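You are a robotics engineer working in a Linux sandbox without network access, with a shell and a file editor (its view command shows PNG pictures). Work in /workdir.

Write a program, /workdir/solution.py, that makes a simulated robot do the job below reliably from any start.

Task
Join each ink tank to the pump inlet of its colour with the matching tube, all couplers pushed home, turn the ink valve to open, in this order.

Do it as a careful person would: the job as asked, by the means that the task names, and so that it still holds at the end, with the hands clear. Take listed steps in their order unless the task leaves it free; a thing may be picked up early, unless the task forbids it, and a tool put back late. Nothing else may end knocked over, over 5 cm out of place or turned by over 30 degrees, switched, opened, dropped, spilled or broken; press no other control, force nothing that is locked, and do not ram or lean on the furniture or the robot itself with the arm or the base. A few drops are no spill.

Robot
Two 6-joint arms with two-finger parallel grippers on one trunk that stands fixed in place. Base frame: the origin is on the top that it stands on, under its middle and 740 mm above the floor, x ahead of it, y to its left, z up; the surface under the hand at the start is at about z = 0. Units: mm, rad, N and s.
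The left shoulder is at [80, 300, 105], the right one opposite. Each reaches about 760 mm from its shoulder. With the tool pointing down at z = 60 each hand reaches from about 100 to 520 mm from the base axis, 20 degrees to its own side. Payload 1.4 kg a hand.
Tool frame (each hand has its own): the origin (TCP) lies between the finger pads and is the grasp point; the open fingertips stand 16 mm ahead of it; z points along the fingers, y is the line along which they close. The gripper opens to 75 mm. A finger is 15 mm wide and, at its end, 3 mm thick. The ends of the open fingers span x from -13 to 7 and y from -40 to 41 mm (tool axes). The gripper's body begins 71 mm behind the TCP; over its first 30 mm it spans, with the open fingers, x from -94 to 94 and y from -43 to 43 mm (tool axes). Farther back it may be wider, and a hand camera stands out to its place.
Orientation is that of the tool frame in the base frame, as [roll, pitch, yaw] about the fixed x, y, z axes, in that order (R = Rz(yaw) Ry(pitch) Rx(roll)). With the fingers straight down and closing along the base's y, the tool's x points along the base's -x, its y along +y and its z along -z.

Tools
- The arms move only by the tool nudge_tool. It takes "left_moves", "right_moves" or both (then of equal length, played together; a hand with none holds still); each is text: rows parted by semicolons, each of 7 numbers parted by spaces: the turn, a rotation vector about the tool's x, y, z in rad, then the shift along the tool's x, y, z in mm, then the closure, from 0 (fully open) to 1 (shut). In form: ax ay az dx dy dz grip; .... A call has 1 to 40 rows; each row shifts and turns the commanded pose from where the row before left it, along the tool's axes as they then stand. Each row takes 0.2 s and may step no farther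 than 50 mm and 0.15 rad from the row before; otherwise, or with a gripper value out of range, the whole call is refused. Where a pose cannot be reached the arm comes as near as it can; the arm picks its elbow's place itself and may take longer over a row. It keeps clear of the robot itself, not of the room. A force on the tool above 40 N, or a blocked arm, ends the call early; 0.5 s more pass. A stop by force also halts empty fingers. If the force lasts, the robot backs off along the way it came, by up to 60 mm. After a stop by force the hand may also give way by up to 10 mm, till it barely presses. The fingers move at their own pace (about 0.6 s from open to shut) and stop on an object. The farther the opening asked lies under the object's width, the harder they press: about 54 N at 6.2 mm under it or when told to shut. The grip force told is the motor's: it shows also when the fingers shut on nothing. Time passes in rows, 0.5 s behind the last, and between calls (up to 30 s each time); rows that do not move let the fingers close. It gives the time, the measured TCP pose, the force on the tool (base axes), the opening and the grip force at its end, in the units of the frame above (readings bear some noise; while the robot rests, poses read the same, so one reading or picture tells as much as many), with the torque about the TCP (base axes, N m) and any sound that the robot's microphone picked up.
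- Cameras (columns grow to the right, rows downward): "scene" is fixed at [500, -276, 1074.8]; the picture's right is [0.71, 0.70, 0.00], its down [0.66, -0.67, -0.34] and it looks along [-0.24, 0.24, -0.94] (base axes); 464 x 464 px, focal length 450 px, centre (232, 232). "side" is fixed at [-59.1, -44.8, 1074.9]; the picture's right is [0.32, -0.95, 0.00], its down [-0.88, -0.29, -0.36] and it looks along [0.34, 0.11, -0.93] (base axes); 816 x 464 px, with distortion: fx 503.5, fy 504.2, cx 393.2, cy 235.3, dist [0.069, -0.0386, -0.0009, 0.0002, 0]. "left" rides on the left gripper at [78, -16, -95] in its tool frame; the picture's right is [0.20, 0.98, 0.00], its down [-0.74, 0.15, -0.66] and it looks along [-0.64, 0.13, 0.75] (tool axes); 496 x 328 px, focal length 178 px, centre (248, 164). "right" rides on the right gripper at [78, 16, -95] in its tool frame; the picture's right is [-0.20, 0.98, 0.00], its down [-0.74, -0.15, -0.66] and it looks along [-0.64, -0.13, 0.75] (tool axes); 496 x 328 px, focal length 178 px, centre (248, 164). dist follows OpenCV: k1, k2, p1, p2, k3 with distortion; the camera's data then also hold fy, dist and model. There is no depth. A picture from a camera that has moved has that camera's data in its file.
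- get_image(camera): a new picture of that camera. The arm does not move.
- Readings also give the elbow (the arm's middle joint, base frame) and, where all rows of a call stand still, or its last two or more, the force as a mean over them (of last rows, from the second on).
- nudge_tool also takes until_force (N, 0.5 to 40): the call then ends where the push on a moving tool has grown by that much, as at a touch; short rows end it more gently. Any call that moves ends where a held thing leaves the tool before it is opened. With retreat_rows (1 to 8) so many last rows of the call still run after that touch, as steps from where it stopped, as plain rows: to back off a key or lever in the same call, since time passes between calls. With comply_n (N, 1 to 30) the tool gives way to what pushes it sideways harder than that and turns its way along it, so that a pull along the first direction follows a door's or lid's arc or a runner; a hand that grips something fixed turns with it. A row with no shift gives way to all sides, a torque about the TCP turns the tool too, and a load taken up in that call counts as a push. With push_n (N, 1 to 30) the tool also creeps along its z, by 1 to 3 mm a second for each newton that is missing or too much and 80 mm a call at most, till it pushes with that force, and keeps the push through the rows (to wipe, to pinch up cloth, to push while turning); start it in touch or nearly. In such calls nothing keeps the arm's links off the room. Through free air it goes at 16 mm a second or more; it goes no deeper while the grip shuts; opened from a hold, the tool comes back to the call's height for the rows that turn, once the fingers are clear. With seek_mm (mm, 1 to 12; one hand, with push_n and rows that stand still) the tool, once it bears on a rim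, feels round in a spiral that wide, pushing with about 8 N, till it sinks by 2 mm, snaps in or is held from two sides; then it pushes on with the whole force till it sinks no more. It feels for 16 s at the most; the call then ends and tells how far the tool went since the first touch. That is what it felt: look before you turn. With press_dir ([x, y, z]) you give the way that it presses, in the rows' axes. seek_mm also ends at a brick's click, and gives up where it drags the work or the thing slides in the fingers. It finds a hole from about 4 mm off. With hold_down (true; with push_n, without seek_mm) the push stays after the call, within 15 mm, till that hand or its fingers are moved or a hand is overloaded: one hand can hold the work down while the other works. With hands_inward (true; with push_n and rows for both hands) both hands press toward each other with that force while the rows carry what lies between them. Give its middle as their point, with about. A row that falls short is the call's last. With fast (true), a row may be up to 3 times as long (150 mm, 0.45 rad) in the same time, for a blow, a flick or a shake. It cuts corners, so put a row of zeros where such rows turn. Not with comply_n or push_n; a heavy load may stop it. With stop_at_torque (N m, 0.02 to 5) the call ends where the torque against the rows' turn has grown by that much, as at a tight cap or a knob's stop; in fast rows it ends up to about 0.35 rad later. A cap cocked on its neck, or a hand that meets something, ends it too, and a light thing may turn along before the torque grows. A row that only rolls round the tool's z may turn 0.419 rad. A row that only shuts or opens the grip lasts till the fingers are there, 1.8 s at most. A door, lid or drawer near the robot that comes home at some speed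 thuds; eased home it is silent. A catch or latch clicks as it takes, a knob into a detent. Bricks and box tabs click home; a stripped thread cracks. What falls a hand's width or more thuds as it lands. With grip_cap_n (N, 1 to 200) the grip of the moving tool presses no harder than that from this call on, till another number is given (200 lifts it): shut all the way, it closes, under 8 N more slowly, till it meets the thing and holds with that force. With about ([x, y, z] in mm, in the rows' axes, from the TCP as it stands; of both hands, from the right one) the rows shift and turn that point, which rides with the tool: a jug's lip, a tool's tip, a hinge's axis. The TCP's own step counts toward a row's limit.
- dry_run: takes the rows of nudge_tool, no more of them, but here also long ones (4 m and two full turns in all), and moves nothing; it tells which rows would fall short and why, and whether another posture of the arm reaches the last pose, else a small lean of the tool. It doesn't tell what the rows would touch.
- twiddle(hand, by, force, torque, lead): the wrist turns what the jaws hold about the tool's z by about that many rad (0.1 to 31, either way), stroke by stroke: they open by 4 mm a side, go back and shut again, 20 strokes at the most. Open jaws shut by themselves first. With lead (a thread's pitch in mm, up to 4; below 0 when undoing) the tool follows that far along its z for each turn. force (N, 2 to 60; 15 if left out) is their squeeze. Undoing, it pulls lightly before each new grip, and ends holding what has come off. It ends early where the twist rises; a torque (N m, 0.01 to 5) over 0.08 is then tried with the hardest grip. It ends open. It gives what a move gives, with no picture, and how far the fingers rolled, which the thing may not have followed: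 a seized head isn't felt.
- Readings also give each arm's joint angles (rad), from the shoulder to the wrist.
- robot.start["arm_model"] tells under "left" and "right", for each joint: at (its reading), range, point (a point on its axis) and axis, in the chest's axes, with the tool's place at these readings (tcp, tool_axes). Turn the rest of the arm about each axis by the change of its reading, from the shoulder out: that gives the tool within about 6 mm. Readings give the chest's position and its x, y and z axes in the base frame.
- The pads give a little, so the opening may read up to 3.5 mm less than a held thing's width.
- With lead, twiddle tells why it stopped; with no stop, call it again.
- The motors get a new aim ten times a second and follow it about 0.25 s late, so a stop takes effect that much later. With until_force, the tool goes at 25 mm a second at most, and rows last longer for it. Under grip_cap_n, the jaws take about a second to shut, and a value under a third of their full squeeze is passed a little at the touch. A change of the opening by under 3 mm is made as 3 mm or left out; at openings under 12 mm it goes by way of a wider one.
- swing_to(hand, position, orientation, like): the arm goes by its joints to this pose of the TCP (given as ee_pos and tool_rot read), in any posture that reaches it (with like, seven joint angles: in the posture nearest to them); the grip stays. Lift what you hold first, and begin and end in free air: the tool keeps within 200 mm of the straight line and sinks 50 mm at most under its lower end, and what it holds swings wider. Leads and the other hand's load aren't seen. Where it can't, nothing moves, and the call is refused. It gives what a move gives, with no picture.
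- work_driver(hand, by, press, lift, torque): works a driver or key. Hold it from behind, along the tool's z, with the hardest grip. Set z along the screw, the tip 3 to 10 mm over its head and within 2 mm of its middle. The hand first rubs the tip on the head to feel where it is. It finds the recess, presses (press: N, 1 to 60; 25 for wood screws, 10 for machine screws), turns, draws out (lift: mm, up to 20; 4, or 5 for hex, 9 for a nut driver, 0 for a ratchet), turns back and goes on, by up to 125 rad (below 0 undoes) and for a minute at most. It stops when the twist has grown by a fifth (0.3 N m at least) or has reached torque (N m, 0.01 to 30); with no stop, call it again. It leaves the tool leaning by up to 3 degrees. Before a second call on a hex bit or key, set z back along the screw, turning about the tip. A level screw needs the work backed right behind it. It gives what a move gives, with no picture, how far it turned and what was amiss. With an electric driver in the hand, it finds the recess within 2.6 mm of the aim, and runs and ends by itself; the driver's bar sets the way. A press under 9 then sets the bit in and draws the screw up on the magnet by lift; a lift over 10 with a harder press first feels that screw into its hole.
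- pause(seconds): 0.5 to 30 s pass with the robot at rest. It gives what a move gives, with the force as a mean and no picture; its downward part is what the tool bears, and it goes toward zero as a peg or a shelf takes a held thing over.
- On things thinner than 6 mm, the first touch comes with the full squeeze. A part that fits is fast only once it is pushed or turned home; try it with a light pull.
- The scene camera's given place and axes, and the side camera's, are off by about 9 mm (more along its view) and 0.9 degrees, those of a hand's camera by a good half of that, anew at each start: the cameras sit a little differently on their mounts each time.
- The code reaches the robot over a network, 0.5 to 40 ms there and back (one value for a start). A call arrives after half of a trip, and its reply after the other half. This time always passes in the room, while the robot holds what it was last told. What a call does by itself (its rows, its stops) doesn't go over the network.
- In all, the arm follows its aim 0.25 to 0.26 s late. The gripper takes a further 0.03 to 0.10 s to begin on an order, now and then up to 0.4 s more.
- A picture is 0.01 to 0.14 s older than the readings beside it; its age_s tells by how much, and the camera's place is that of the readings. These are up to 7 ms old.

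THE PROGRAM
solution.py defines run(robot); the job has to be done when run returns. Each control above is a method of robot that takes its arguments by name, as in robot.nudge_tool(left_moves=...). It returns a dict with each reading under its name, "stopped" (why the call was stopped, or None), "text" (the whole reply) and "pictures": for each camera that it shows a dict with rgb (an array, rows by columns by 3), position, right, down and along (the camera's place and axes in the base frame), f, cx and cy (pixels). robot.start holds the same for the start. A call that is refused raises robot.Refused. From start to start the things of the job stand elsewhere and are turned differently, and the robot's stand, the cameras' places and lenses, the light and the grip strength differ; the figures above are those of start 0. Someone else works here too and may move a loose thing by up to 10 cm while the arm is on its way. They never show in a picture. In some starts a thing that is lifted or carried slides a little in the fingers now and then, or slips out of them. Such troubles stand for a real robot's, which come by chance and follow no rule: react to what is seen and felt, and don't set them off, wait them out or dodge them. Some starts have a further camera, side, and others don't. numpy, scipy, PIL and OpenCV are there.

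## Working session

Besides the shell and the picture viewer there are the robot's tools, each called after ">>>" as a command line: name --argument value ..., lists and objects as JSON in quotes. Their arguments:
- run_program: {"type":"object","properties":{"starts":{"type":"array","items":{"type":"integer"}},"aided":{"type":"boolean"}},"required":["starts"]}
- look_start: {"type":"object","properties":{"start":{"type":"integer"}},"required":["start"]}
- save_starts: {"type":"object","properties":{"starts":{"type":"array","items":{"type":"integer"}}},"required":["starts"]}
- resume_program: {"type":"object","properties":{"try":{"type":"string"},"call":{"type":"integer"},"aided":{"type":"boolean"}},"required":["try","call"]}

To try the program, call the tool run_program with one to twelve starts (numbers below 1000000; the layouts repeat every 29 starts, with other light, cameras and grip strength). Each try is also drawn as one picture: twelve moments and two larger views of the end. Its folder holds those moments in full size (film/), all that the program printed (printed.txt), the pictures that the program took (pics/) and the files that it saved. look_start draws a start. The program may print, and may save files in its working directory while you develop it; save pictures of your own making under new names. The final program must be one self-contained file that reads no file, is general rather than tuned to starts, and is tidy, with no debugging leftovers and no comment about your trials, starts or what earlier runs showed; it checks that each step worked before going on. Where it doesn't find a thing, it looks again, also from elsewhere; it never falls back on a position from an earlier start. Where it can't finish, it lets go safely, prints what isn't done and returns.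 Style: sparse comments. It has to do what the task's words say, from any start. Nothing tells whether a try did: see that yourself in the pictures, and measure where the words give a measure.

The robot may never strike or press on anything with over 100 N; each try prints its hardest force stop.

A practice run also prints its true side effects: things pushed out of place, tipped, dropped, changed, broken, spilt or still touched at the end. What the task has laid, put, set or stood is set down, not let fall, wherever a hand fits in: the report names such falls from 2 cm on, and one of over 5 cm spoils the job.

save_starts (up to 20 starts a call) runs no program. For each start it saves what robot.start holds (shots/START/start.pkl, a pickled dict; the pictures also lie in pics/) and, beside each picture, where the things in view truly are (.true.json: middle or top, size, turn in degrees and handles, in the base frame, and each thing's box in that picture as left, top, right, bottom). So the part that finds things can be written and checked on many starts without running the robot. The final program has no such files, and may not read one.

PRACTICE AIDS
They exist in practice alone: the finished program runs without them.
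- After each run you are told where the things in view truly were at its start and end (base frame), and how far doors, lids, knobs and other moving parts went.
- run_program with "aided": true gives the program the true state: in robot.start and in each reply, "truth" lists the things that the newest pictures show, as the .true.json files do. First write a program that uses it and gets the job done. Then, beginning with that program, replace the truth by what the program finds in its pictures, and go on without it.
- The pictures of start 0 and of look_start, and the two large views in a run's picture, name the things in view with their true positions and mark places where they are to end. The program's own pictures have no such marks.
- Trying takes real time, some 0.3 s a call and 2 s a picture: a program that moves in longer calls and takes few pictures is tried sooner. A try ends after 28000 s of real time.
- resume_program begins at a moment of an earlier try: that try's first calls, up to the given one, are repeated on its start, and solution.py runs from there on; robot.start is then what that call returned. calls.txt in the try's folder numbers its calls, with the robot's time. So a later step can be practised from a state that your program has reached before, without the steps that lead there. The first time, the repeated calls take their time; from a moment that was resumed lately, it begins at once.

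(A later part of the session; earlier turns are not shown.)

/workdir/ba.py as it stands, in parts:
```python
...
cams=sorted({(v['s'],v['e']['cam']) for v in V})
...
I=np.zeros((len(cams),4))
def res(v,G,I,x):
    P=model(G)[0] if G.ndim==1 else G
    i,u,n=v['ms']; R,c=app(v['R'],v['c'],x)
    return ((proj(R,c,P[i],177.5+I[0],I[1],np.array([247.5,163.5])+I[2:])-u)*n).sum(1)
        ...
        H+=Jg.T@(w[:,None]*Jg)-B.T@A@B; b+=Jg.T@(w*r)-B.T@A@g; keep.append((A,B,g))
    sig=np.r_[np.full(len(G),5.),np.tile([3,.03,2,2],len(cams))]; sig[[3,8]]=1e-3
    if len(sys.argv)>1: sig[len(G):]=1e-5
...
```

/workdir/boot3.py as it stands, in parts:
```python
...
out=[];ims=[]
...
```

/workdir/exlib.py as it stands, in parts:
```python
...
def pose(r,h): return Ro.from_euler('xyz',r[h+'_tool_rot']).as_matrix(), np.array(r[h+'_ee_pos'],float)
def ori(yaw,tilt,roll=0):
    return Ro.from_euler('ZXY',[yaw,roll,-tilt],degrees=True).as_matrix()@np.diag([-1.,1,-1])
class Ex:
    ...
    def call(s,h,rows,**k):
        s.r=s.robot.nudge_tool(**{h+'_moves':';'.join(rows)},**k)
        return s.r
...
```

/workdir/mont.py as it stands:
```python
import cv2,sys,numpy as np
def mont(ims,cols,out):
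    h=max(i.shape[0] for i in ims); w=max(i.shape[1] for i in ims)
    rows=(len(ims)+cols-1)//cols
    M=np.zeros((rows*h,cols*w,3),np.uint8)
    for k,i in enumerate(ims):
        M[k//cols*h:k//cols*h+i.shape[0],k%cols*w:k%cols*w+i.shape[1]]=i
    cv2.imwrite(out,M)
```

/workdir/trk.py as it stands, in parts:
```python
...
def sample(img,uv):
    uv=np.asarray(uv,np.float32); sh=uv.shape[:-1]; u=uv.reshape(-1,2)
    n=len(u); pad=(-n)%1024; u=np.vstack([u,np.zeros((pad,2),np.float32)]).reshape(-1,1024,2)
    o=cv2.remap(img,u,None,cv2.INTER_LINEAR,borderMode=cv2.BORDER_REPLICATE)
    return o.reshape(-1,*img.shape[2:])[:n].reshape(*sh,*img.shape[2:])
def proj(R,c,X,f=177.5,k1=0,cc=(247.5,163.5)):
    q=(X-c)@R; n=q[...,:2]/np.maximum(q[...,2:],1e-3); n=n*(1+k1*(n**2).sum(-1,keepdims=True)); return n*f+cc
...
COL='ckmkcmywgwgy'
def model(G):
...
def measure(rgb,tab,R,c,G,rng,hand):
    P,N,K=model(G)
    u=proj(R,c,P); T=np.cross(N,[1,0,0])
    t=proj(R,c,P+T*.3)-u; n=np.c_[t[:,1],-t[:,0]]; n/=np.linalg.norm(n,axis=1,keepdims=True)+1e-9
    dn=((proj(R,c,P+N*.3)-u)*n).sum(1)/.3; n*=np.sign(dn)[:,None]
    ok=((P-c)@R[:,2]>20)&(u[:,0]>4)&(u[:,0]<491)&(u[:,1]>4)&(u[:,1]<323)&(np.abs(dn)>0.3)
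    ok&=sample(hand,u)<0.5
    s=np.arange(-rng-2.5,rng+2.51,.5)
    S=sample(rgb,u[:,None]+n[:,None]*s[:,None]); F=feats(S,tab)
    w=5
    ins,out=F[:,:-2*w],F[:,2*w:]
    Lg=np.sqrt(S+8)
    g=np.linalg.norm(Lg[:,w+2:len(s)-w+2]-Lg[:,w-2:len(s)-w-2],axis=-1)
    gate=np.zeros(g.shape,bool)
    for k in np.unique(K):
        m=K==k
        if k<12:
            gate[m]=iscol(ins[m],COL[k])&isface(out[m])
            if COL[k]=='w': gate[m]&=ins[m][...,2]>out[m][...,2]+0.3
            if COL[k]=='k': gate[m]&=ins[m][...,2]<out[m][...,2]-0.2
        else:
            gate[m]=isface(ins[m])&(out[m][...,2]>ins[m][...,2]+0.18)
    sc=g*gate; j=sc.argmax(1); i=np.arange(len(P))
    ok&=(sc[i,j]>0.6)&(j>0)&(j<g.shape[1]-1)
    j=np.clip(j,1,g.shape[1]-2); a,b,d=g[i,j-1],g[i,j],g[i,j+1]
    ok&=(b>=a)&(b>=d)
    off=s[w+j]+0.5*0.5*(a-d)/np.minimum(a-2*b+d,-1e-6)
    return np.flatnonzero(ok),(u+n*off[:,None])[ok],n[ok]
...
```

```bash
cd /workdir; sed -e 's/sig\[\[3,8\]\]=1e-3/sig[:12]=1e-3; sig[22:24]=1e-3/' ba.py > ba2.py; cat >> ba2.py <<'E'
P,N,K=model(G)
R_={}
for v in V:
    ci=cams.index((v['s'],v['e']['cam'])); r=res(v,P,I[ci],np.zeros(6))
    for k,rr,ii in zip(K[v['ms'][0]],r,v['ms'][0]): R_.setdefault(k,[]).append((rr,N[ii,1],N[ii,2]))
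for k in sorted(R_):
    a=np.array(R_[k]); m=np.abs(a[:,0])<1.2
    if k<12:
        A=np.c_[np.ones(m.sum()),a[m,1:]]; x=np.linalg.lstsq(A,a[m,0],rcond=None)[0]; print(k,COL[k],len(a),x,np.std(a[m,0]-A@x).round(2))
    else: print(k,len(a),np.median(a[:,0]).round(2),np.std(a[m,0]).round(2),m.mean().round(2))
E
python3 ba2.py
```

```text
0.17851181710635866
0.1719351333265748
0.17571686882859805
[ 300.    240.    180.    100.     60.     20.    -20.    -60.   -100.   -180.   -240.   -300.     43.32   13.34  332.55  145.86  128.06 -128.84 -146.17 -332.25   81.59   70.91   -0.     -0.  ]
(0, 'left') [-3.459  0.001 -1.06  -2.455]
(0, 'right') [ 1.549 -0.001 -0.671 -0.894]
(1, 'left') [-0.538 -0.     0.816  0.653]
(1, 'right') [2.208 0.001 0.952 3.013]
(4, 'left') [ 0.994 -0.    -0.063  0.158]
(4, 'right') [ 1.519  0.     0.126 -0.525]
(10, 'left') [ 0.322  0.    -1.093  1.024]
(10, 'right') [-0.093 -0.001  1.503  1.159]
0 c 496 [ 0.018 -0.061 -0.016] 0.27
1 k 579 [ 0.227 -0.025 -0.032] 0.25
2 m 725 [ 0.056 -0.046  0.006] 0.3
3 k 831 [ 0.204  0.002 -0.012] 0.23
4 c 873 [0.083 0.021 0.003] 0.29
5 m 855 [0.151 0.059 0.003] 0.27
6 y 639 [-0.329  0.025 -0.052] 0.21
7 w 790 [-0.335 -0.013 -0.052] 0.28
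8 g 384 [ 0.289  0.005 -0.011] 0.3
9 w 472 [-0.294  0.014 -0.01 ] 0.34
10 g 179 [ 0.262 -0.066 -0.068] 0.33
11 y 229 [-0.338 -0.08  -0.064] 0.27
12 754 -0.01 0.14 1.0
13 115 2.9 0.55 0.03
14 228 0.03 0.19 0.98
15 5 -0.03 0.44 1.0
16 1037 0.02 0.14 1.0
17 606 -0.01 0.16 1.0
18 67 -0.01 0.36 0.87
19 19 0.02 0.46 0.68
20 587 0.0 0.14 0.99
21 121 2.55 0.79 0.12
22 18 -4.34 0.43 0.33
23 164 0.01 0.14 1.0
```

```bash
cd /workdir; python3 - <<'E'
s=open('trk.py').read()
s=s.replace("""    sc=g*gate;""","""    Ll=(S/255)**2.2; gl=np.linalg.norm(Ll[:,w+2:len(s)-w+2]-Ll[:,w-2:len(s)-w-2],axis=-1)
    gate&=(g>0.6)&(K!=13)[:,None]&(K!=21)[:,None]; g=gl*100
    sc=g*gate;""").replace("(sc[i,j]>0.6)","(sc[i,j]>0.)")
open('trk.py','w').write(s)
E
python3 boot3.py >/dev/null; python3 ba2.py fix | grep -v "'"
cat > kin.py <<'E'
from trk import *
import pickle
V=pickle.load(open('ba.pkl','rb'))
def twists(m,q):
    R=np.eye(3);t=np.zeros(3);out=[]
    for at,pt,ax,qq in zip(m['at'],m['point'],m['axis'],q):
        ax=np.array(ax,float)
        if not ax.any(): continue
        a=R@ax/np.linalg.norm(ax); p=R@np.array(pt)+t; out.append((a,p+[0,0,105]))
        D=Ro.from_rotvec(a*(qq-at)).as_matrix(); R=D@R; t=D@(t-p)+p
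    return out,R@np.array(m['tool_axes']).T,R@np.array(m['tcp'])+t+[0,0,105]
if __name__=='__main__':
 for s,y0 in ((0,0),(1,-55),(4,-108),(10,52)):
  st=pickle.load(open(f'shots/{s}/start.pkl','rb'))
  for h in('left','right'):
    vs=[v for v in V if v['s']==s and v['e']['cam']==h]
    def F(x,show=False):
        r=[]
        for v in vs:
            rd=v['e']['read']; tw,Rf,pf=twists(st['arm_model'][h],rd[h+'_joint angles'])
            R=v['R0']; c=v['c0']+[436,y0,0]
            c=c+R@x[9:12]; R=R@Ro.from_rotvec(x[12:15]).as_matrix()
            for (a,p),d in list(zip(tw,x[:6]))[::-1]:
                D=Ro.from_rotvec(a*d).as_matrix(); R=D@R; c=D@(c-p)+p
            D=Ro.from_rotvec([0,0,x[8]]).as_matrix(); R=D.T@R; c=D.T@(c-[436+x[6],y0+x[7],0])
            dr=np.degrees(Ro.from_matrix(v['R']@R.T).as_rotvec()); dp=v['c']-c
            r+=list(dr/[.1,.3,.1])+list(dp/[.5,.5,1])
            if show: print('   ',v['i'],dr,dp,np.array(rd[h+'_wrist_force']),np.round(pf-rd[h+'_ee_pos'],1))
        return np.r_[r,x[:6]/.04,x[6:8]/30,x[8]/.1,x[9:12]/3.5,x[12:]/.007]
    o=least_squares(F,np.zeros(15),loss='soft_l1'); x=o.x
    print(s,h,'dq',np.degrees(x[:6]),'panel',x[6:8],np.degrees(x[8]).round(2),'cam',x[9:12],np.degrees(x[12:]),'cost',round(o.cost/len(vs),1))
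    if s in(0,4): F(x,True)
E
python3 kin.py
```

```text
0.09994674606981928
0.10186699385898998
0.09904730959718168
[ 300.    240.    180.    100.     60.     20.    -20.    -60.   -100.   -180.   -240.   -300.     43.56   13.52  332.86  145.71  128.13 -129.37 -145.94 -332.74   82.05   69.02   -0.     -0.  ]
0 c 573 [ 0.01  -0.031 -0.064] 0.2
1 k 637 [0.059 0.017 0.022] 0.13
2 m 825 [-0.016 -0.021 -0.009] 0.24
3 k 894 [0.067 0.013 0.042] 0.15
4 c 987 [-0.021 -0.01  -0.055] 0.21
5 m 948 [-0.037 -0.005  0.029] 0.24
6 y 616 [-0.044  0.005 -0.009] 0.16
7 w 856 [-0.065 -0.013 -0.018] 0.14
8 g 629 [0.067 0.006 0.026] 0.19
9 w 515 [-0.073 -0.006 -0.029] 0.15
10 g 370 [ 0.025 -0.005  0.019] 0.21
11 y 166 [-0.066 -0.034 -0.062] 0.16
12 733 -0.03 0.16 1.0
14 234 0.03 0.25 0.99
15 4 -0.01 0.12 0.75
16 960 0.01 0.17 0.99
17 593 -0.02 0.19 0.99
18 59 -0.02 0.37 0.9
19 19 -0.08 0.51 0.74
20 521 -0.03 0.15 0.99
22 5 -0.02 0.28 0.8
23 160 -0.0 0.15 1.0
0 left dq [-0.17  1.08 -0.41  0.42  0.01 -2.06] panel [ 0.46 -5.28] 0.13 cam [-1.02 -7.81  1.06] [-1.87 -0.02  0.09] cost 5.1
    1 [-0.09  0.34 -0.07] [2.17 1.33 0.67] [ 1.3 -0.1  0.5] [-0.5  0.2  0. ]
    2 [ 0.14 -0.19  0.25] [-1.31 -0.31  0.13] [-0.2  0.3  0.7] [-0.1 -0.3 -0.3]
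    3 [-0.26 -0.11  0.07] [-0.11  0.17 -0.52] [-1.8  0.5 -1. ] [0.1 0.2 0.1]
    5 [0.01 0.11 0.13] [ 1.26  0.45 -1.05] [ 0.7 -1.7  0.4] [0.3 0.3 0.1]
    6 [ 0.04 -0.03 -0.06] [-0.17 -1.23  0.15] [-2.2  3.3 -0.6] [-0.1 -0.  -0.4]
    7 [ 0.08 -0.04 -0.06] [-0.08 -0.21  0.44] [ 0.4 -2.7  0.5] [ 0.3 -0.   0. ]
    9 [ 0.06  0.06 -0.47] [-1.37 -0.61  1.91] [-3.8 -3.7  1.4] [ 0.  -0.4  0.7]
    12 [-0.05 -1.23  0.1 ] [ 0.43  0.48 -4.75] [1.1 1.4 0.2] [-0.  -0.3 -0.3]
0 right dq [ 0.28  0.02  0.59 -0.2   0.34  3.  ] panel [ -2.68 -10.01] 0.03 cam [-2.   -3.52 -5.07] [-0.64  0.06  0.22] cost 4.1
    18 [-0.01 -0.38 -0.01] [-0.   -0.06 -1.64] [ 0.7 -1.1  0.4] [-0.3  0.5  0.3]
    19 [-0.02  0.06  0.05] [-0.13 -0.05  0.17] [-2.  -3.8 -1.4] [0.1 0.2 0.3]
    20 [-0.02  0.11 -0.02] [0.58 0.43 1.34] [2.1 1.8 0.9] [0.3 0.2 0.4]
    21 [-0.3  -0.66 -0.11] [ 0.17 -0.25 -0.78] [ 0.9  1.5 -0.6] [-0.2  0.1  0.2]
    22 [0.07 0.04 0.56] [-0.43  0.93  2.85] [-4.   6.1  2.2] [-0.7  0.3 -0.1]
    25 [ 0.24 -1.04 -0.05] [-0.09 -0.83 -0.58] [ 1.3  0.4 -0.1] [-0.5 -0.1 -0.4]
1 left dq [-0.17  0.07  0.38  1.41  0.55  2.29] panel [ 1.21 -5.68] 0.01 cam [-1.28 -0.82  0.63] [-1.29 -0.26 -0.26] cost 3.7
1 right dq [0.06 0.22 0.76 0.48 0.58 5.35] panel [-5.05 -3.34] -0.35 cam [-3.23  0.39  3.6 ] [-0.68  0.13  0.4 ] cost 4.1
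4 left dq [ 0.18  0.29  0.64  2.18  0.77 -0.76] panel [-0.09  3.26] 0.4 cam [-0.69  1.64 -2.36] [-1.32 -0.16 -0.08] cost 3.6
    5 [-0.04 -0.22  0.19] [ 0.93  0.61 -1.52] [-1.3  0.8  0.1] [ 0.1  0.3 -0.2]
    6 [ 0.02  0.05 -0.01] [-0.39 -0.26 -0.25] [-2.2  3.2 -0.7] [-0.2  0.2 -0.6]
    7 [ 0.09 -0.08  0.01] [ 0.04 -0.25  0.44] [ 2.  -1.5  0.1] [-0.5  0.1 -0.7]
    9 [-0.07 -0.02 -0.55] [-0.18  0.07  1.82] [-6.3 -5.2  3.4] [-0.2  0.2 -0.6]
4 right dq [-0.15  0.47  0.57  0.79 -0.85  1.88] panel [-5.24  1.77] -0.14 cam [ 4.34 -3.12 -1.81] [-1.12  0.07  0.02] cost 4.2
    13 [-0.05 -0.16  0.02] [-0.23  0.42  0.36] [-0.3 -0.5 -0.2] [ 0.  -0.3  0.3]
    14 [ 0.05 -0.1  -0.07] [ 0.17 -0.24  0.28] [ 1.2 -0.4  0.3] [ 0.1  0.2 -0.1]
    15 [ 0.09 -0.28 -0.09] [-0.24 -0.34 -0.73] [ 0.7 -0.3  0. ] [-0.5  0.4 -0.1]
    16 [ 0.07  0.14 -0.2 ] [ 0.74 -0.33  1.24] [ 0.7 -0.1 -0.3] [-0.3  0.1 -0.2]
    19 [-0.15  0.05  0.19] [-0.36  0.83  0.47] [-7.1 -5.4  0.8] [-0.1  0.1  0.5]
    20 [-0.09 -0.01  0.61] [-1.5   1.01 -0.14] [-3.7  5.3  1.9] [ 0.3 -0.  -0.1]
    21 [-0.37 -0.71 -0.21] [ 1.34 -0.19 -2.26] [2.3 1.5 0.2] [-0.2 -0.2 -0.6]
    22 [-0.12  0.04  0.05] [ 0.12 -0.01  0.83] [-0.2 -0.1  0.6] [0.4 0.  0.4]
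    23 [ 0.42 -0.59 -0.05] [ 0.5  -0.54 -1.17] [ 1.9  0.9 -0.4] [0.4 0.6 0. ]
    24 [-0.02  0.05  0.1 ] [-0.33  1.06  1.47] [-5.5  0.5  1.2] [-0.1 -0.1 -0.4]
    25 [ 0.07 -0.9  -0.06] [-0.04 -0.42 -3.38] [ 1.7 -0.4 -0.5] [0.1 0.3 0.1]
10 left dq [ 0.19  0.11  0.03 -2.79  2.2  -0.35] panel [13.23 -5.07] 0.5 cam [-0.64 -5.18 -6.35] [-0.25 -0.76 -0.35] cost 3.6
10 right dq [0.1  0.48 0.67 1.41 1.03 6.01] panel [ -8.97 -12.14] 0.12 cam [1.25 5.83 3.32] [-0.23  0.05  0.11] cost 5.2
```

```bash
cd /workdir; cat > ex1.py <<'E'
def run(robot):
    e=Ex(robot); h='left'; rec=[]
    Rc,pc=pose(robot.start,h)
    def send(seq,tag,**k):
        nonlocal Rc,pc
        rows=[]
        for R,p in seq:
            rows.append(' '.join(f'{v:.6f}' for v in [*Ro.from_matrix(Rc.T@R).as_rotvec(),*(Rc.T@(p-pc)),0.8])); Rc,pc=R,p
        r=e.call(h,rows,**k); rec.append((tag,Rc,pc,pose(r,h),r[h+'_joint angles'],r[h+'_wrist_force'],r['t']))
    def line(R,p,n,tag):
        R0,p0=Rc,pc; rv=Ro.from_matrix(R0.T@R).as_rotvec()
        send([(R0@Ro.from_rotvec(rv*i/n).as_matrix(),p0+(np.array(p)-p0)*i/n) for i in range(1,n+1)],tag)
    R=ori(0,42); P=np.array([360,100,70.])
    line(R,P,12,'go')
    r=robot.pause(seconds=2); rec.append(('pause',Rc,pc,pose(r,h),r[h+'_joint angles'],r[h+'_wrist_force'],r['t']))
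    for ax in range(3):
        for d in (4,8,12,8,4,0,-4,-8,-12,-8,-4,0):
            line(R,P+np.eye(3)[ax]*d,2,f'ax{ax}')
    for ax in range(3):
        for d in (2,4,2,0,-2,-4,-2,0):
            line(Ro.from_rotvec(np.eye(3)[ax]*np.radians(d)).as_matrix()@R,P,2,f'rot{ax}')
    rng=np.random.default_rng(0)
    for k in range(12):
        line(R,P+rng.normal(size=3)*[15,30,8],3,'far'); line(R,P,(1,3,8)[k%3],f'back{k%3}')
    pickle.dump((rec,robot.start['arm_model']),open('log.pkl','wb'))
E
cat exlib.py ex1.py > solution.py
```

```text
(no output)
```

>>> run_program --starts '[3]'

```text
start 3: the program ran to its end; ended at 92 s after 86 calls; force stops 0; side effects: none; picture: runs/007_start3/film.png
truly, at the start (base frame, mm): magenta ink tube middle [187.0, 285.0, 3.0]; magenta coupler middle [289.0, 314.0, 8.0], turned -92.0 degrees; magenta coupler middle [287.0, 251.0, 8.0], turned -92.0 degrees; cyan ink tube middle [270.0, 203.0, 3.0]; cyan coupler middle [374.0, 223.0, 8.0], turned -97.0 degrees; cyan coupler middle [366.0, 159.0, 8.0], turned -97.0 degrees; white ink tube middle [282.0, 15.0, 3.0]; white coupler middle [356.0, 91.0, 8.0], turned -62.0 degrees; white coupler middle [386.0, 34.0, 8.0], turned -62.0 degrees; black ink tube middle [262.0, -77.0, 3.0]; black coupler middle [361.0, -40.0, 8.0], turned -87.0 degrees; black coupler middle [365.0, -103.0, 8.0], turned -87.0 degrees; yellow ink tube middle [204.0, -180.0, 3.0]; yellow coupler middle [299.0, -131.0, 8.0], turned -80.0 degrees; yellow coupler middle [309.0, -194.0, 8.0], turned -80.0 degrees; green ink tube middle [176.0, -354.0, 3.0]
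truly, at the end (base frame, mm): magenta ink tube middle [187.0, 285.0, 3.0]; magenta coupler middle [289.0, 314.0, 8.0], turned -92.0 degrees; magenta coupler middle [287.0, 251.0, 8.0], turned -92.0 degrees; cyan ink tube middle [270.0, 203.0, 3.0]; cyan coupler middle [374.0, 223.0, 8.0], turned -97.0 degrees; cyan coupler middle [366.0, 159.0, 8.0], turned -97.0 degrees; white ink tube middle [282.0, 15.0, 3.0]; white coupler middle [356.0, 91.0, 8.0], turned -62.0 degrees; white coupler middle [386.0, 34.0, 8.0], turned -62.0 degrees; black ink tube middle [262.0, -77.0, 3.0]; black coupler middle [361.0, -40.0, 8.0], turned -87.0 degrees; black coupler middle [365.0, -103.0, 8.0], turned -87.0 degrees; yellow ink tube middle [204.0, -180.0, 3.0]; yellow coupler middle [299.0, -131.0, 8.0], turned -80.0 degrees; yellow coupler middle [309.0, -194.0, 8.0], turned -80.0 degrees; green ink tube middle [176.0, -354.0, 3.0]
```

```bash
cd /workdir; cat > fr.py <<'E'
from kin import *
rec,am=pickle.load(open('runs/007_start3/log.pkl','rb'))
last=None
for k,(tag,Rc,pc,(R,p),q,F,t) in enumerate(rec):
    tw,_,_=twists(am['left'],q)
    J=np.array([np.r_[np.cross(a,p-o),a] for a,o in tw]).T
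    e=np.linalg.solve(J,np.r_[pc-p,Ro.from_matrix(Rc@R.T).as_rotvec()])
    q=np.delete(q,2)
    if tag!='far' and (k<39 or k>60 or k%2): print(f'{tag:6s}',pc-[360,100,70],'lag',pc-p,'e',(e*1000).round().astype(int),'dq',((q-last)*1000).round().astype(int) if last is not None else '',round(t-tl,1) if last is not None else '')
    last=q; tl=t
E
python3 fr.py
```

```text
go     [0. 0. 0.] lag [-0.3 -1.5 -1.8] e [ 8  8  0 -3 12  9] dq  
pause  [0. 0. 0.] lag [-0.2 -1.5 -1.4] e [ 8  8 -2 -1 13 11] dq [ 0  1  0  0 -2  0] 2.5
ax0    [4. 0. 0.] lag [ 2.3 -2.6  2.4] e [ 4  3 -7 -6  8  4] dq [-3 16 -3 -2  0 -2] 0.9
ax0    [8. 0. 0.] lag [ 4.  -1.6  2.2] e [ -2   4  -8 -10   3  -4] dq [ -4   9 -10   0   0   0] 1.0
ax0    [12.  0.  0.] lag [ 4.1 -1.7  0. ] e [ -3  11  -7 -13   0  -6] dq [ -7   3 -11   0   0  -7] 0.9
ax0    [8. 0. 0.] lag [ 0.5 -1.1  0. ] e [ 2  0  2 -8  2  0] dq [2 0 0 0 0 2] 1.0
ax0    [4. 0. 0.] lag [-1.2  1.4  0.1] e [  2 -10  13  -7   7   4] dq [10  0  2  0  2  5] 0.9
ax0    [0. 0. 0.] lag [-2.1  0.9  0.2] e [ 7 -9 11 -2 12  9] dq [  4 -12  10   0   0   4] 0.9
ax0    [-4.  0.  0.] lag [-2.3  0.5 -0.6] e [ 8 -6 10 -1 12 10] dq [  9 -14  11   6   3   9] 1.0
ax0    [-8.  0.  0.] lag [-1.8  1.  -0.8] e [ 6 -6 10 -3 11  8] dq [10 -9  8  5  7  8] 0.9
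ax0    [-12.   0.   0.] lag [-2.4  1.5 -0.3] e [ 5 -8 10  2  9  8] dq [ 9 -8 11  2  5  9] 1.0
ax0    [-8.  0.  0.] lag [ 0.6  0.5 -0.1] e [ 0  1  1 -2  4 -1] dq [-4  1  0 -2  0 -2] 0.9
ax0    [-4.  0.  0.] lag [ 2.7 -1.   2. ] e [-2  2 -7 -5  1 -5] dq [-7  7 -2 -4  0 -3] 0.9
ax0    [0. 0. 0.] lag [ 3.6 -1.6  1.4] e [-4  7 -9 -7 -4 -8] dq [-7  7 -9  0 -1 -5] 1.0
ax1    [0. 4. 0.] lag [ 1.8 -0.4  1.8] e [ -3  -5   3 -12  -3  -8] dq [-10   0   0  -1  -4  -9] 0.9
ax1    [0. 8. 0.] lag [0.4 1.2 0.8] e [ -4 -11  13 -15  -2  -6] dq [ -9  -3   2  -2  -7 -11] 1.0
ax1    [ 0. 12.  0.] lag [0.8 1.  0.3] e [ -5  -8  11 -15  -4  -8] dq [-10 -14  12  -4  -5  -8] 0.9
ax1    [0. 8. 0.] lag [ 1.3 -2.   0.4] e [  2   2   0 -11   1   0] dq [3 2 0 0 0 0] 0.9
ax1    [0. 4. 0.] lag [ 2.4 -3.  -0.2] e [ 4 11 -7 -9  6  5] dq [ 9  0 -1  0  2  5] 1.0
ax1    [0. 0. 0.] lag [ 1.7 -1.1 -0.3] e [ 3  9 -6 -3  9  5] dq [ 10  14 -14   2   1  10] 0.9
ax1    [ 0. -4.  0.] lag [ 1.1 -1.7  0.3] e [ 6  8 -8  2 12  7] dq [  7  12 -11   0   4   7] 1.0
ax1    [ 0. -8.  0.] lag [ 1.3 -1.9  0.8] e [  6   8 -10   4  11   7] dq [ 11  10 -10   4   7   9] 0.9
ax1    [  0. -12.   0.] lag [ 1.6 -1.6  1. ] e [  4   8 -11   4  10   6] dq [10 12 -9  1  5 11] 0.9
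ax1    [ 0. -8.  0.] lag [0.4 0.8 1.2] e [ 1 -3  1  0  7  0] dq [-5 -1  0  0  0 -2] 1.0
ax1    [ 0. -4.  0.] lag [-0.7  2.3  1.5] e [ -3 -14  11  -4  -1  -5] dq [-7  0  0  0  0 -5] 0.9
ax1    [0. 0. 0.] lag [-0.6 -0.2  2.7] e [  1 -13   6  -5  -3  -4] dq [-14 -11  16  -3  -5 -11] 1.0
ax2    [0. 0. 4.] lag [ 0.6 -0.8  5.3] e [  0 -13  -4   4  -2  -3] dq [ 2 -5  0  9  2  0] 0.9
ax2    [0. 0. 8.] lag [ 1.8 -1.5  6.9] e [ -1 -10 -13   9  -1  -1] dq [ 2 -9 -5 14  0  0] 0.9
ax2    [ 0.  0. 12.] lag [ 1.7 -1.8  5.9] e [  0  -7 -12   6  -2  -3] dq [ -2  -8 -11  17   0   0] 1.0
ax2    [0. 0. 8.] lag [ 1.9 -1.3  1.9] e [ -1  -3   0 -10  -1  -3] dq [ 2  1  0 -2  0  0] 0.9
ax2    [0. 0. 4.] lag [ 0.1 -0.4 -1.7] e [ 0  3  5 -8 -1 -3] dq [ -2   0   5 -15   0   0] 1.0
ax2    [0. 0. 0.] lag [-0.1 -0.1 -4.1] e [  0   7  10 -14  -1  -3] dq [  0   0   9 -14   0   0] 0.9
ax2    [ 0.  0. -4.] lag [-0.8  0.2 -4.9] e [  1   6  13 -15  -1  -3] dq [ -2   6   9 -16  -2  -2] 0.9
ax2    [ 0.  0. -8.] lag [-0.5  1.  -4.4] e [ -2   4  13 -15  -2  -4] dq [  4   6  12 -19   2   2] 1.0
ax2    [  0.   0. -12.] lag [ 0.2 -0.1 -5.1] e [  0  11   9 -17  -1  -3] dq [ -2   2  12 -14   0   0] 0.9
ax2    [ 0.  0. -8.] lag [ 0.9 -0.6 -0.6] e [-1  4 -1 -5 -2 -4] dq [2 0 0 5 0 0] 1.0
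ax2    [ 0.  0. -4.] lag [ 2.  -1.9  2.7] e [-1 -1 -6 -4 -3 -4] dq [-2  0 -7 17 -2 -2] 0.9
ax2    [0. 0. 0.] lag [ 1.9 -1.9  4.7] e [ 0 -6 -9  1 -2 -3] dq [ 0  0 -9 13  0  2] 0.9
rot0   [0. 0. 0.] lag [ 0.7 -0.2 -0.5] e [ 2  7 -5  2  4 -7] dq [ 12   4 -24  22  24   0] 1.0
rot0   [0. 0. 0.] lag [ 1.2 -1.2  0. ] e [  3  10 -10   4   7  -1] dq [ 10  17 -19  28  25  -9] 0.9
rot0   [0. 0. 0.] lag [ 0.1 -0.1  1.2] e [-1 -9  8 -9 -1  6] dq [-13 -14  18 -19 -31   0] 0.9
rot0   [0. 0. 0.] lag [-0.6 -0.6  1.5] e [ 0 -7  2  1 -3 10] dq [-10 -18  25 -31 -26   0] 1.0
rot0   [0. 0. 0.] lag [ 1.3 -0.9  0.7] e [  2   8 -12   7   5  -3] dq [ 16  14 -19  25  32   0] 1.0
rot1   [0. 0. 0.] lag [ 1.4 -1.3 -0.5] e [ -1  12 -13   7  -1   3] dq [-16  14 -28  35 -32   0] 0.9
rot1   [0. 0. 0.] lag [ 0.5 -0.9  1.5] e [ 6 -3  3 -8 10 -4] dq [ 14 -13  29 -39  26   0] 0.9
rot1   [0. 0. 0.] lag [ 0.7 -1.6  2.2] e [ 7 -1 -2 -5 10 -5] dq [ 12 -18  35 -42  28   0] 0.9
rot1   [0. 0. 0.] lag [ 2.5 -1.4  0.4] e [ -4  15 -20  12  -3   6] dq [ -9  14 -29  38 -24   0] 1.0
rot2   [0. 0. 0.] lag [ 0.9 -1.   0.4] e [ 5  6 -6  1 11  2] dq [  2  17 -22  30  17  39] 1.0
rot2   [0. 0. 0.] lag [0.  0.4 0.6] e [-3 -6  6 -6 -5 -6] dq [ -2 -11  16 -21 -21 -38] 0.9
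rot2   [0. 0. 0.] lag [1.2 0.9 1.3] e [ -6  -6   4  -8  -6 -11] dq [ -5  -5   7 -14 -25 -37] 0.9
rot2   [0. 0. 0.] lag [ 2.2 -1.3  0.5] e [  3  12 -13   6  11  10] dq [ 2  2 -7 21 12 29] 0.9
back0  [0. 0. 0.] lag [ 0.7  0.4 -1.5] e [ 1  4  3 -6  9  6] dq [ -4   0  14 -12   0  -1] 0.8
back1  [0. 0. 0.] lag [-0.4 -1.5  0.4] e [ 4 -4  5 -8 -1 -2] dq [-34 -28  43 -18  -9 -26] 1.2
back2  [0. 0. 0.] lag [ 0.  -0.7  1. ] e [ 7  4 -8  9 13  8] dq [115   4 -28  58  56  98] 2.1
back0  [0. 0. 0.] lag [ 0.   1.2 -1.9] e [-2  2  5 -5 -1 -7] dq [-80  -1   3 -37 -35 -71] 0.7
back1  [0. 0. 0.] lag [ 2.4 -3.4  1.7] e [  3   8 -13  -2   1  -2] dq [-105   37  -66   -7  -45  -95] 1.1
back2  [0. 0. 0.] lag [0.7 0.1 2.4] e [-3 -9  4 -7 -4 -8] dq [-57  -2   0  -8 -20 -47] 2.2
back0  [0. 0. 0.] lag [ 0.  -0.8  0.5] e [ 6  5 -8  9 12  8] dq [ 89  49 -57  30  40  77] 0.8
back1  [0. 0. 0.] lag [-1.   2.2  0.4] e [  1 -11  14  -8   9   1] dq [  0 -83  96  -3   0   2] 1.1
back2  [0. 0. 0.] lag [-1.2  1.7  0.2] e [ 3 -5  4  4 10  3] dq [ 28 -25   7  26   6  19] 2.1
back0  [0. 0. 0.] lag [-0.5 -0.2  0.5] e [ 3 -3  3 -3  3  0] dq [-63  -2   1 -33 -24 -56] 0.7
back1  [0. 0. 0.] lag [ 3.5 -2.7  1.1] e [ -1  10 -12  -7  -2  -6] dq [-43   6  -5  -7 -14 -37] 1.2
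back2  [0. 0. 0.] lag [ 0.1  0.2 -0.7] e [ 4  4 -1  1 11  4] dq [29  2  0 -1  7 21] 2.2
```

```bash
cd /workdir; cat > tips.py <<'E'
from trk import *
import pickle
def mount(sg):
    al=np.array([-0.643,0.1335*sg,0.754]); ri=np.array([0.2025*sg,0.979,0]); al/=np.linalg.norm(al); ri-=al*(ri@al); ri/=np.linalg.norm(ri)
    return np.c_[ri,np.cross(al,ri),al],np.array([78,-16*sg,-95.8])
def tip(lin,R,c,X):
    u=proj(R,c,X); d=proj(R,c,X+[0,0,3.])-u; d/=np.linalg.norm(d); n=np.array([-d[1],d[0]])
    a,b=np.meshgrid(np.arange(-30,22,.25),np.arange(-22,22,.25),indexing='ij')
    uv=u+a[...,None]*d+b[...,None]*n; S=sample(lin,uv)
    lo=np.percentile(S,4); hi=np.median(S[a>10]); m=S<(lo+hi)/2
    _,lab=cv2.connectedComponents(m.astype('uint8')); k=np.bincount(lab[0][lab[0]>0]).argmax(); m=lab==k
    top=a[m].max(); 
    w=[m[np.abs(a-(top-t))<.1].sum()*.25 for t in(1,2,4,8)]
    return u+top*d+n*b[m&(a>top-3)].mean(),w,hi/lo
if __name__=='__main__':
  A=[]
  for s in range(29):
    st=pickle.load(open(f'shots/{s}/start.pkl','rb'))
    for h,sg in(('left',1),('right',-1)):
        R,c=mount(sg); lin=((st['pictures'][h]['rgb']/255.)**2.2).mean(2).astype('float32')
        o=[tip(lin,R,c,np.array([0,y,16.])) for y in(-38.5,38.5)]
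        rays=[R@np.r_[(u-[247.5,163.5])/177.5,1] for u,_,_ in o]
        # in-plane solve: both tips share x,z
        t=np.linalg.lstsq(np.c_[rays[1],-rays[0]],[0,77,0],rcond=None)[0]; X=c+(rays[0]*t[1]+rays[1]*t[0])/2
        res=np.linalg.norm(rays[1]*t[0]-rays[0]*t[1]-[0,77,0])
        if res<2 and max(o[0][1][2],o[1][1][2])<9: A.append(np.r_[X[0],X[1]*sg,X[2],res,o[0][1],o[1][1]])
  A=np.array(A); print(len(A),np.median(A,0),A.std(0))
  for s in (0,1,4,10):
    L=pickle.load(open(f'runs/005_start{s}/log.pkl','rb'))
    for j,(h,sg) in zip((0,13),(('left',1),('right',-1))):
        R,c=mount(sg); out=[]
        for e in L[j:j+2]:
            w=e['read'][h+'_opening']; lin=((e['pic']['rgb']/255.)**2.2).mean(2).astype('float32')
            o=[tip(lin,R,c,np.array([0,y,16.])) for y in(-w/2-1,w/2+1)]
            rays=[R@np.r_[(u-[247.5,163.5])/177.5,1] for u,_,_ in o]
            out.append((w,(rays[1][1]/rays[1][2]-rays[0][1]/rays[0][2])))
        (w0,a0),(w1,a1)=out; D=(w0-w1)/(a0-a1); print(s,h,'dz',round(D,1),'2t',round(a0*D-w0,2))
E
python3 tips.py
python3 - <<'E'
import sys; sys.path.insert(0,'/workdir')
from tips import *
from mont import mont
L=pickle.load(open('/workdir/runs/005_start10/log.pkl','rb')); ims=[]
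for j in(13,14):
    e=L[j]; R,c=mount(-1); c=c+R@[1.25,5.83,3.32]
    w=e['read']['right_opening']/2
    lin=((e['pic']['rgb']/255.)**2.2).mean(2).astype('float32')
    o=[tip(lin,R,c,np.array([0,y,16.])) for y in(-w-1,w+1)]
    rays=[R@np.r_[(u-[247.5,163.5])/177.5,1] for u,_,_ in o]
    t=np.linalg.lstsq(np.c_[rays[1],-rays[0]],[0,2*w+2,0],rcond=None)[0]; c=np.array([1,0,16])-(rays[0]*t[1]+rays[1]*t[0])/2
    im=cv2.resize((255*(e['pic']['rgb'][120:,80:420,::-1]/255.)**.6).astype('uint8'),None,fx=2.8,fy=2.8,interpolation=cv2.INTER_CUBIC)
    for sg in(-1,1):
        for col,pts in(((0,0,255),[(3,0,16),(3,2,16),(7,4,0),(7,22,-30),(7,26,-50),(7,0,-50),(7,0,0),(3,0,16)]),((0,255,0),[(-3,0,16),(-13,0,-4),(-50,0,-60),(7,0,-60)])):
            P=np.array(pts,float); P[:,1]=sg*(P[:,1]+w); u=(proj(R,c,P)+.5-[80,120])*2.8
            cv2.polylines(im,[u.astype('int32')],False,col,1)
    ims.append(im)
mont(ims,2,'/workdir/v/a.png')
E
```

```text
36 [ 3.02  0.61 16.05  0.46  4.25  5.5   7.25 10.88  4.25  5.38  7.25 11.  ] [4.83 3.53 5.36 0.33 0.62 0.73 1.03 3.09 0.68 1.1  1.19 2.01]
0 left dz 110.0 2t 3.55
0 right dz 128.4 2t 13.2
1 left dz 118.2 2t 3.31
1 right dz 111.4 2t 3.85
4 left dz 100.8 2t -3.12
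4 right dz 112.9 2t 3.18
10 left dz 114.1 2t 3.37
10 right dz 111.0 2t 2.34
```

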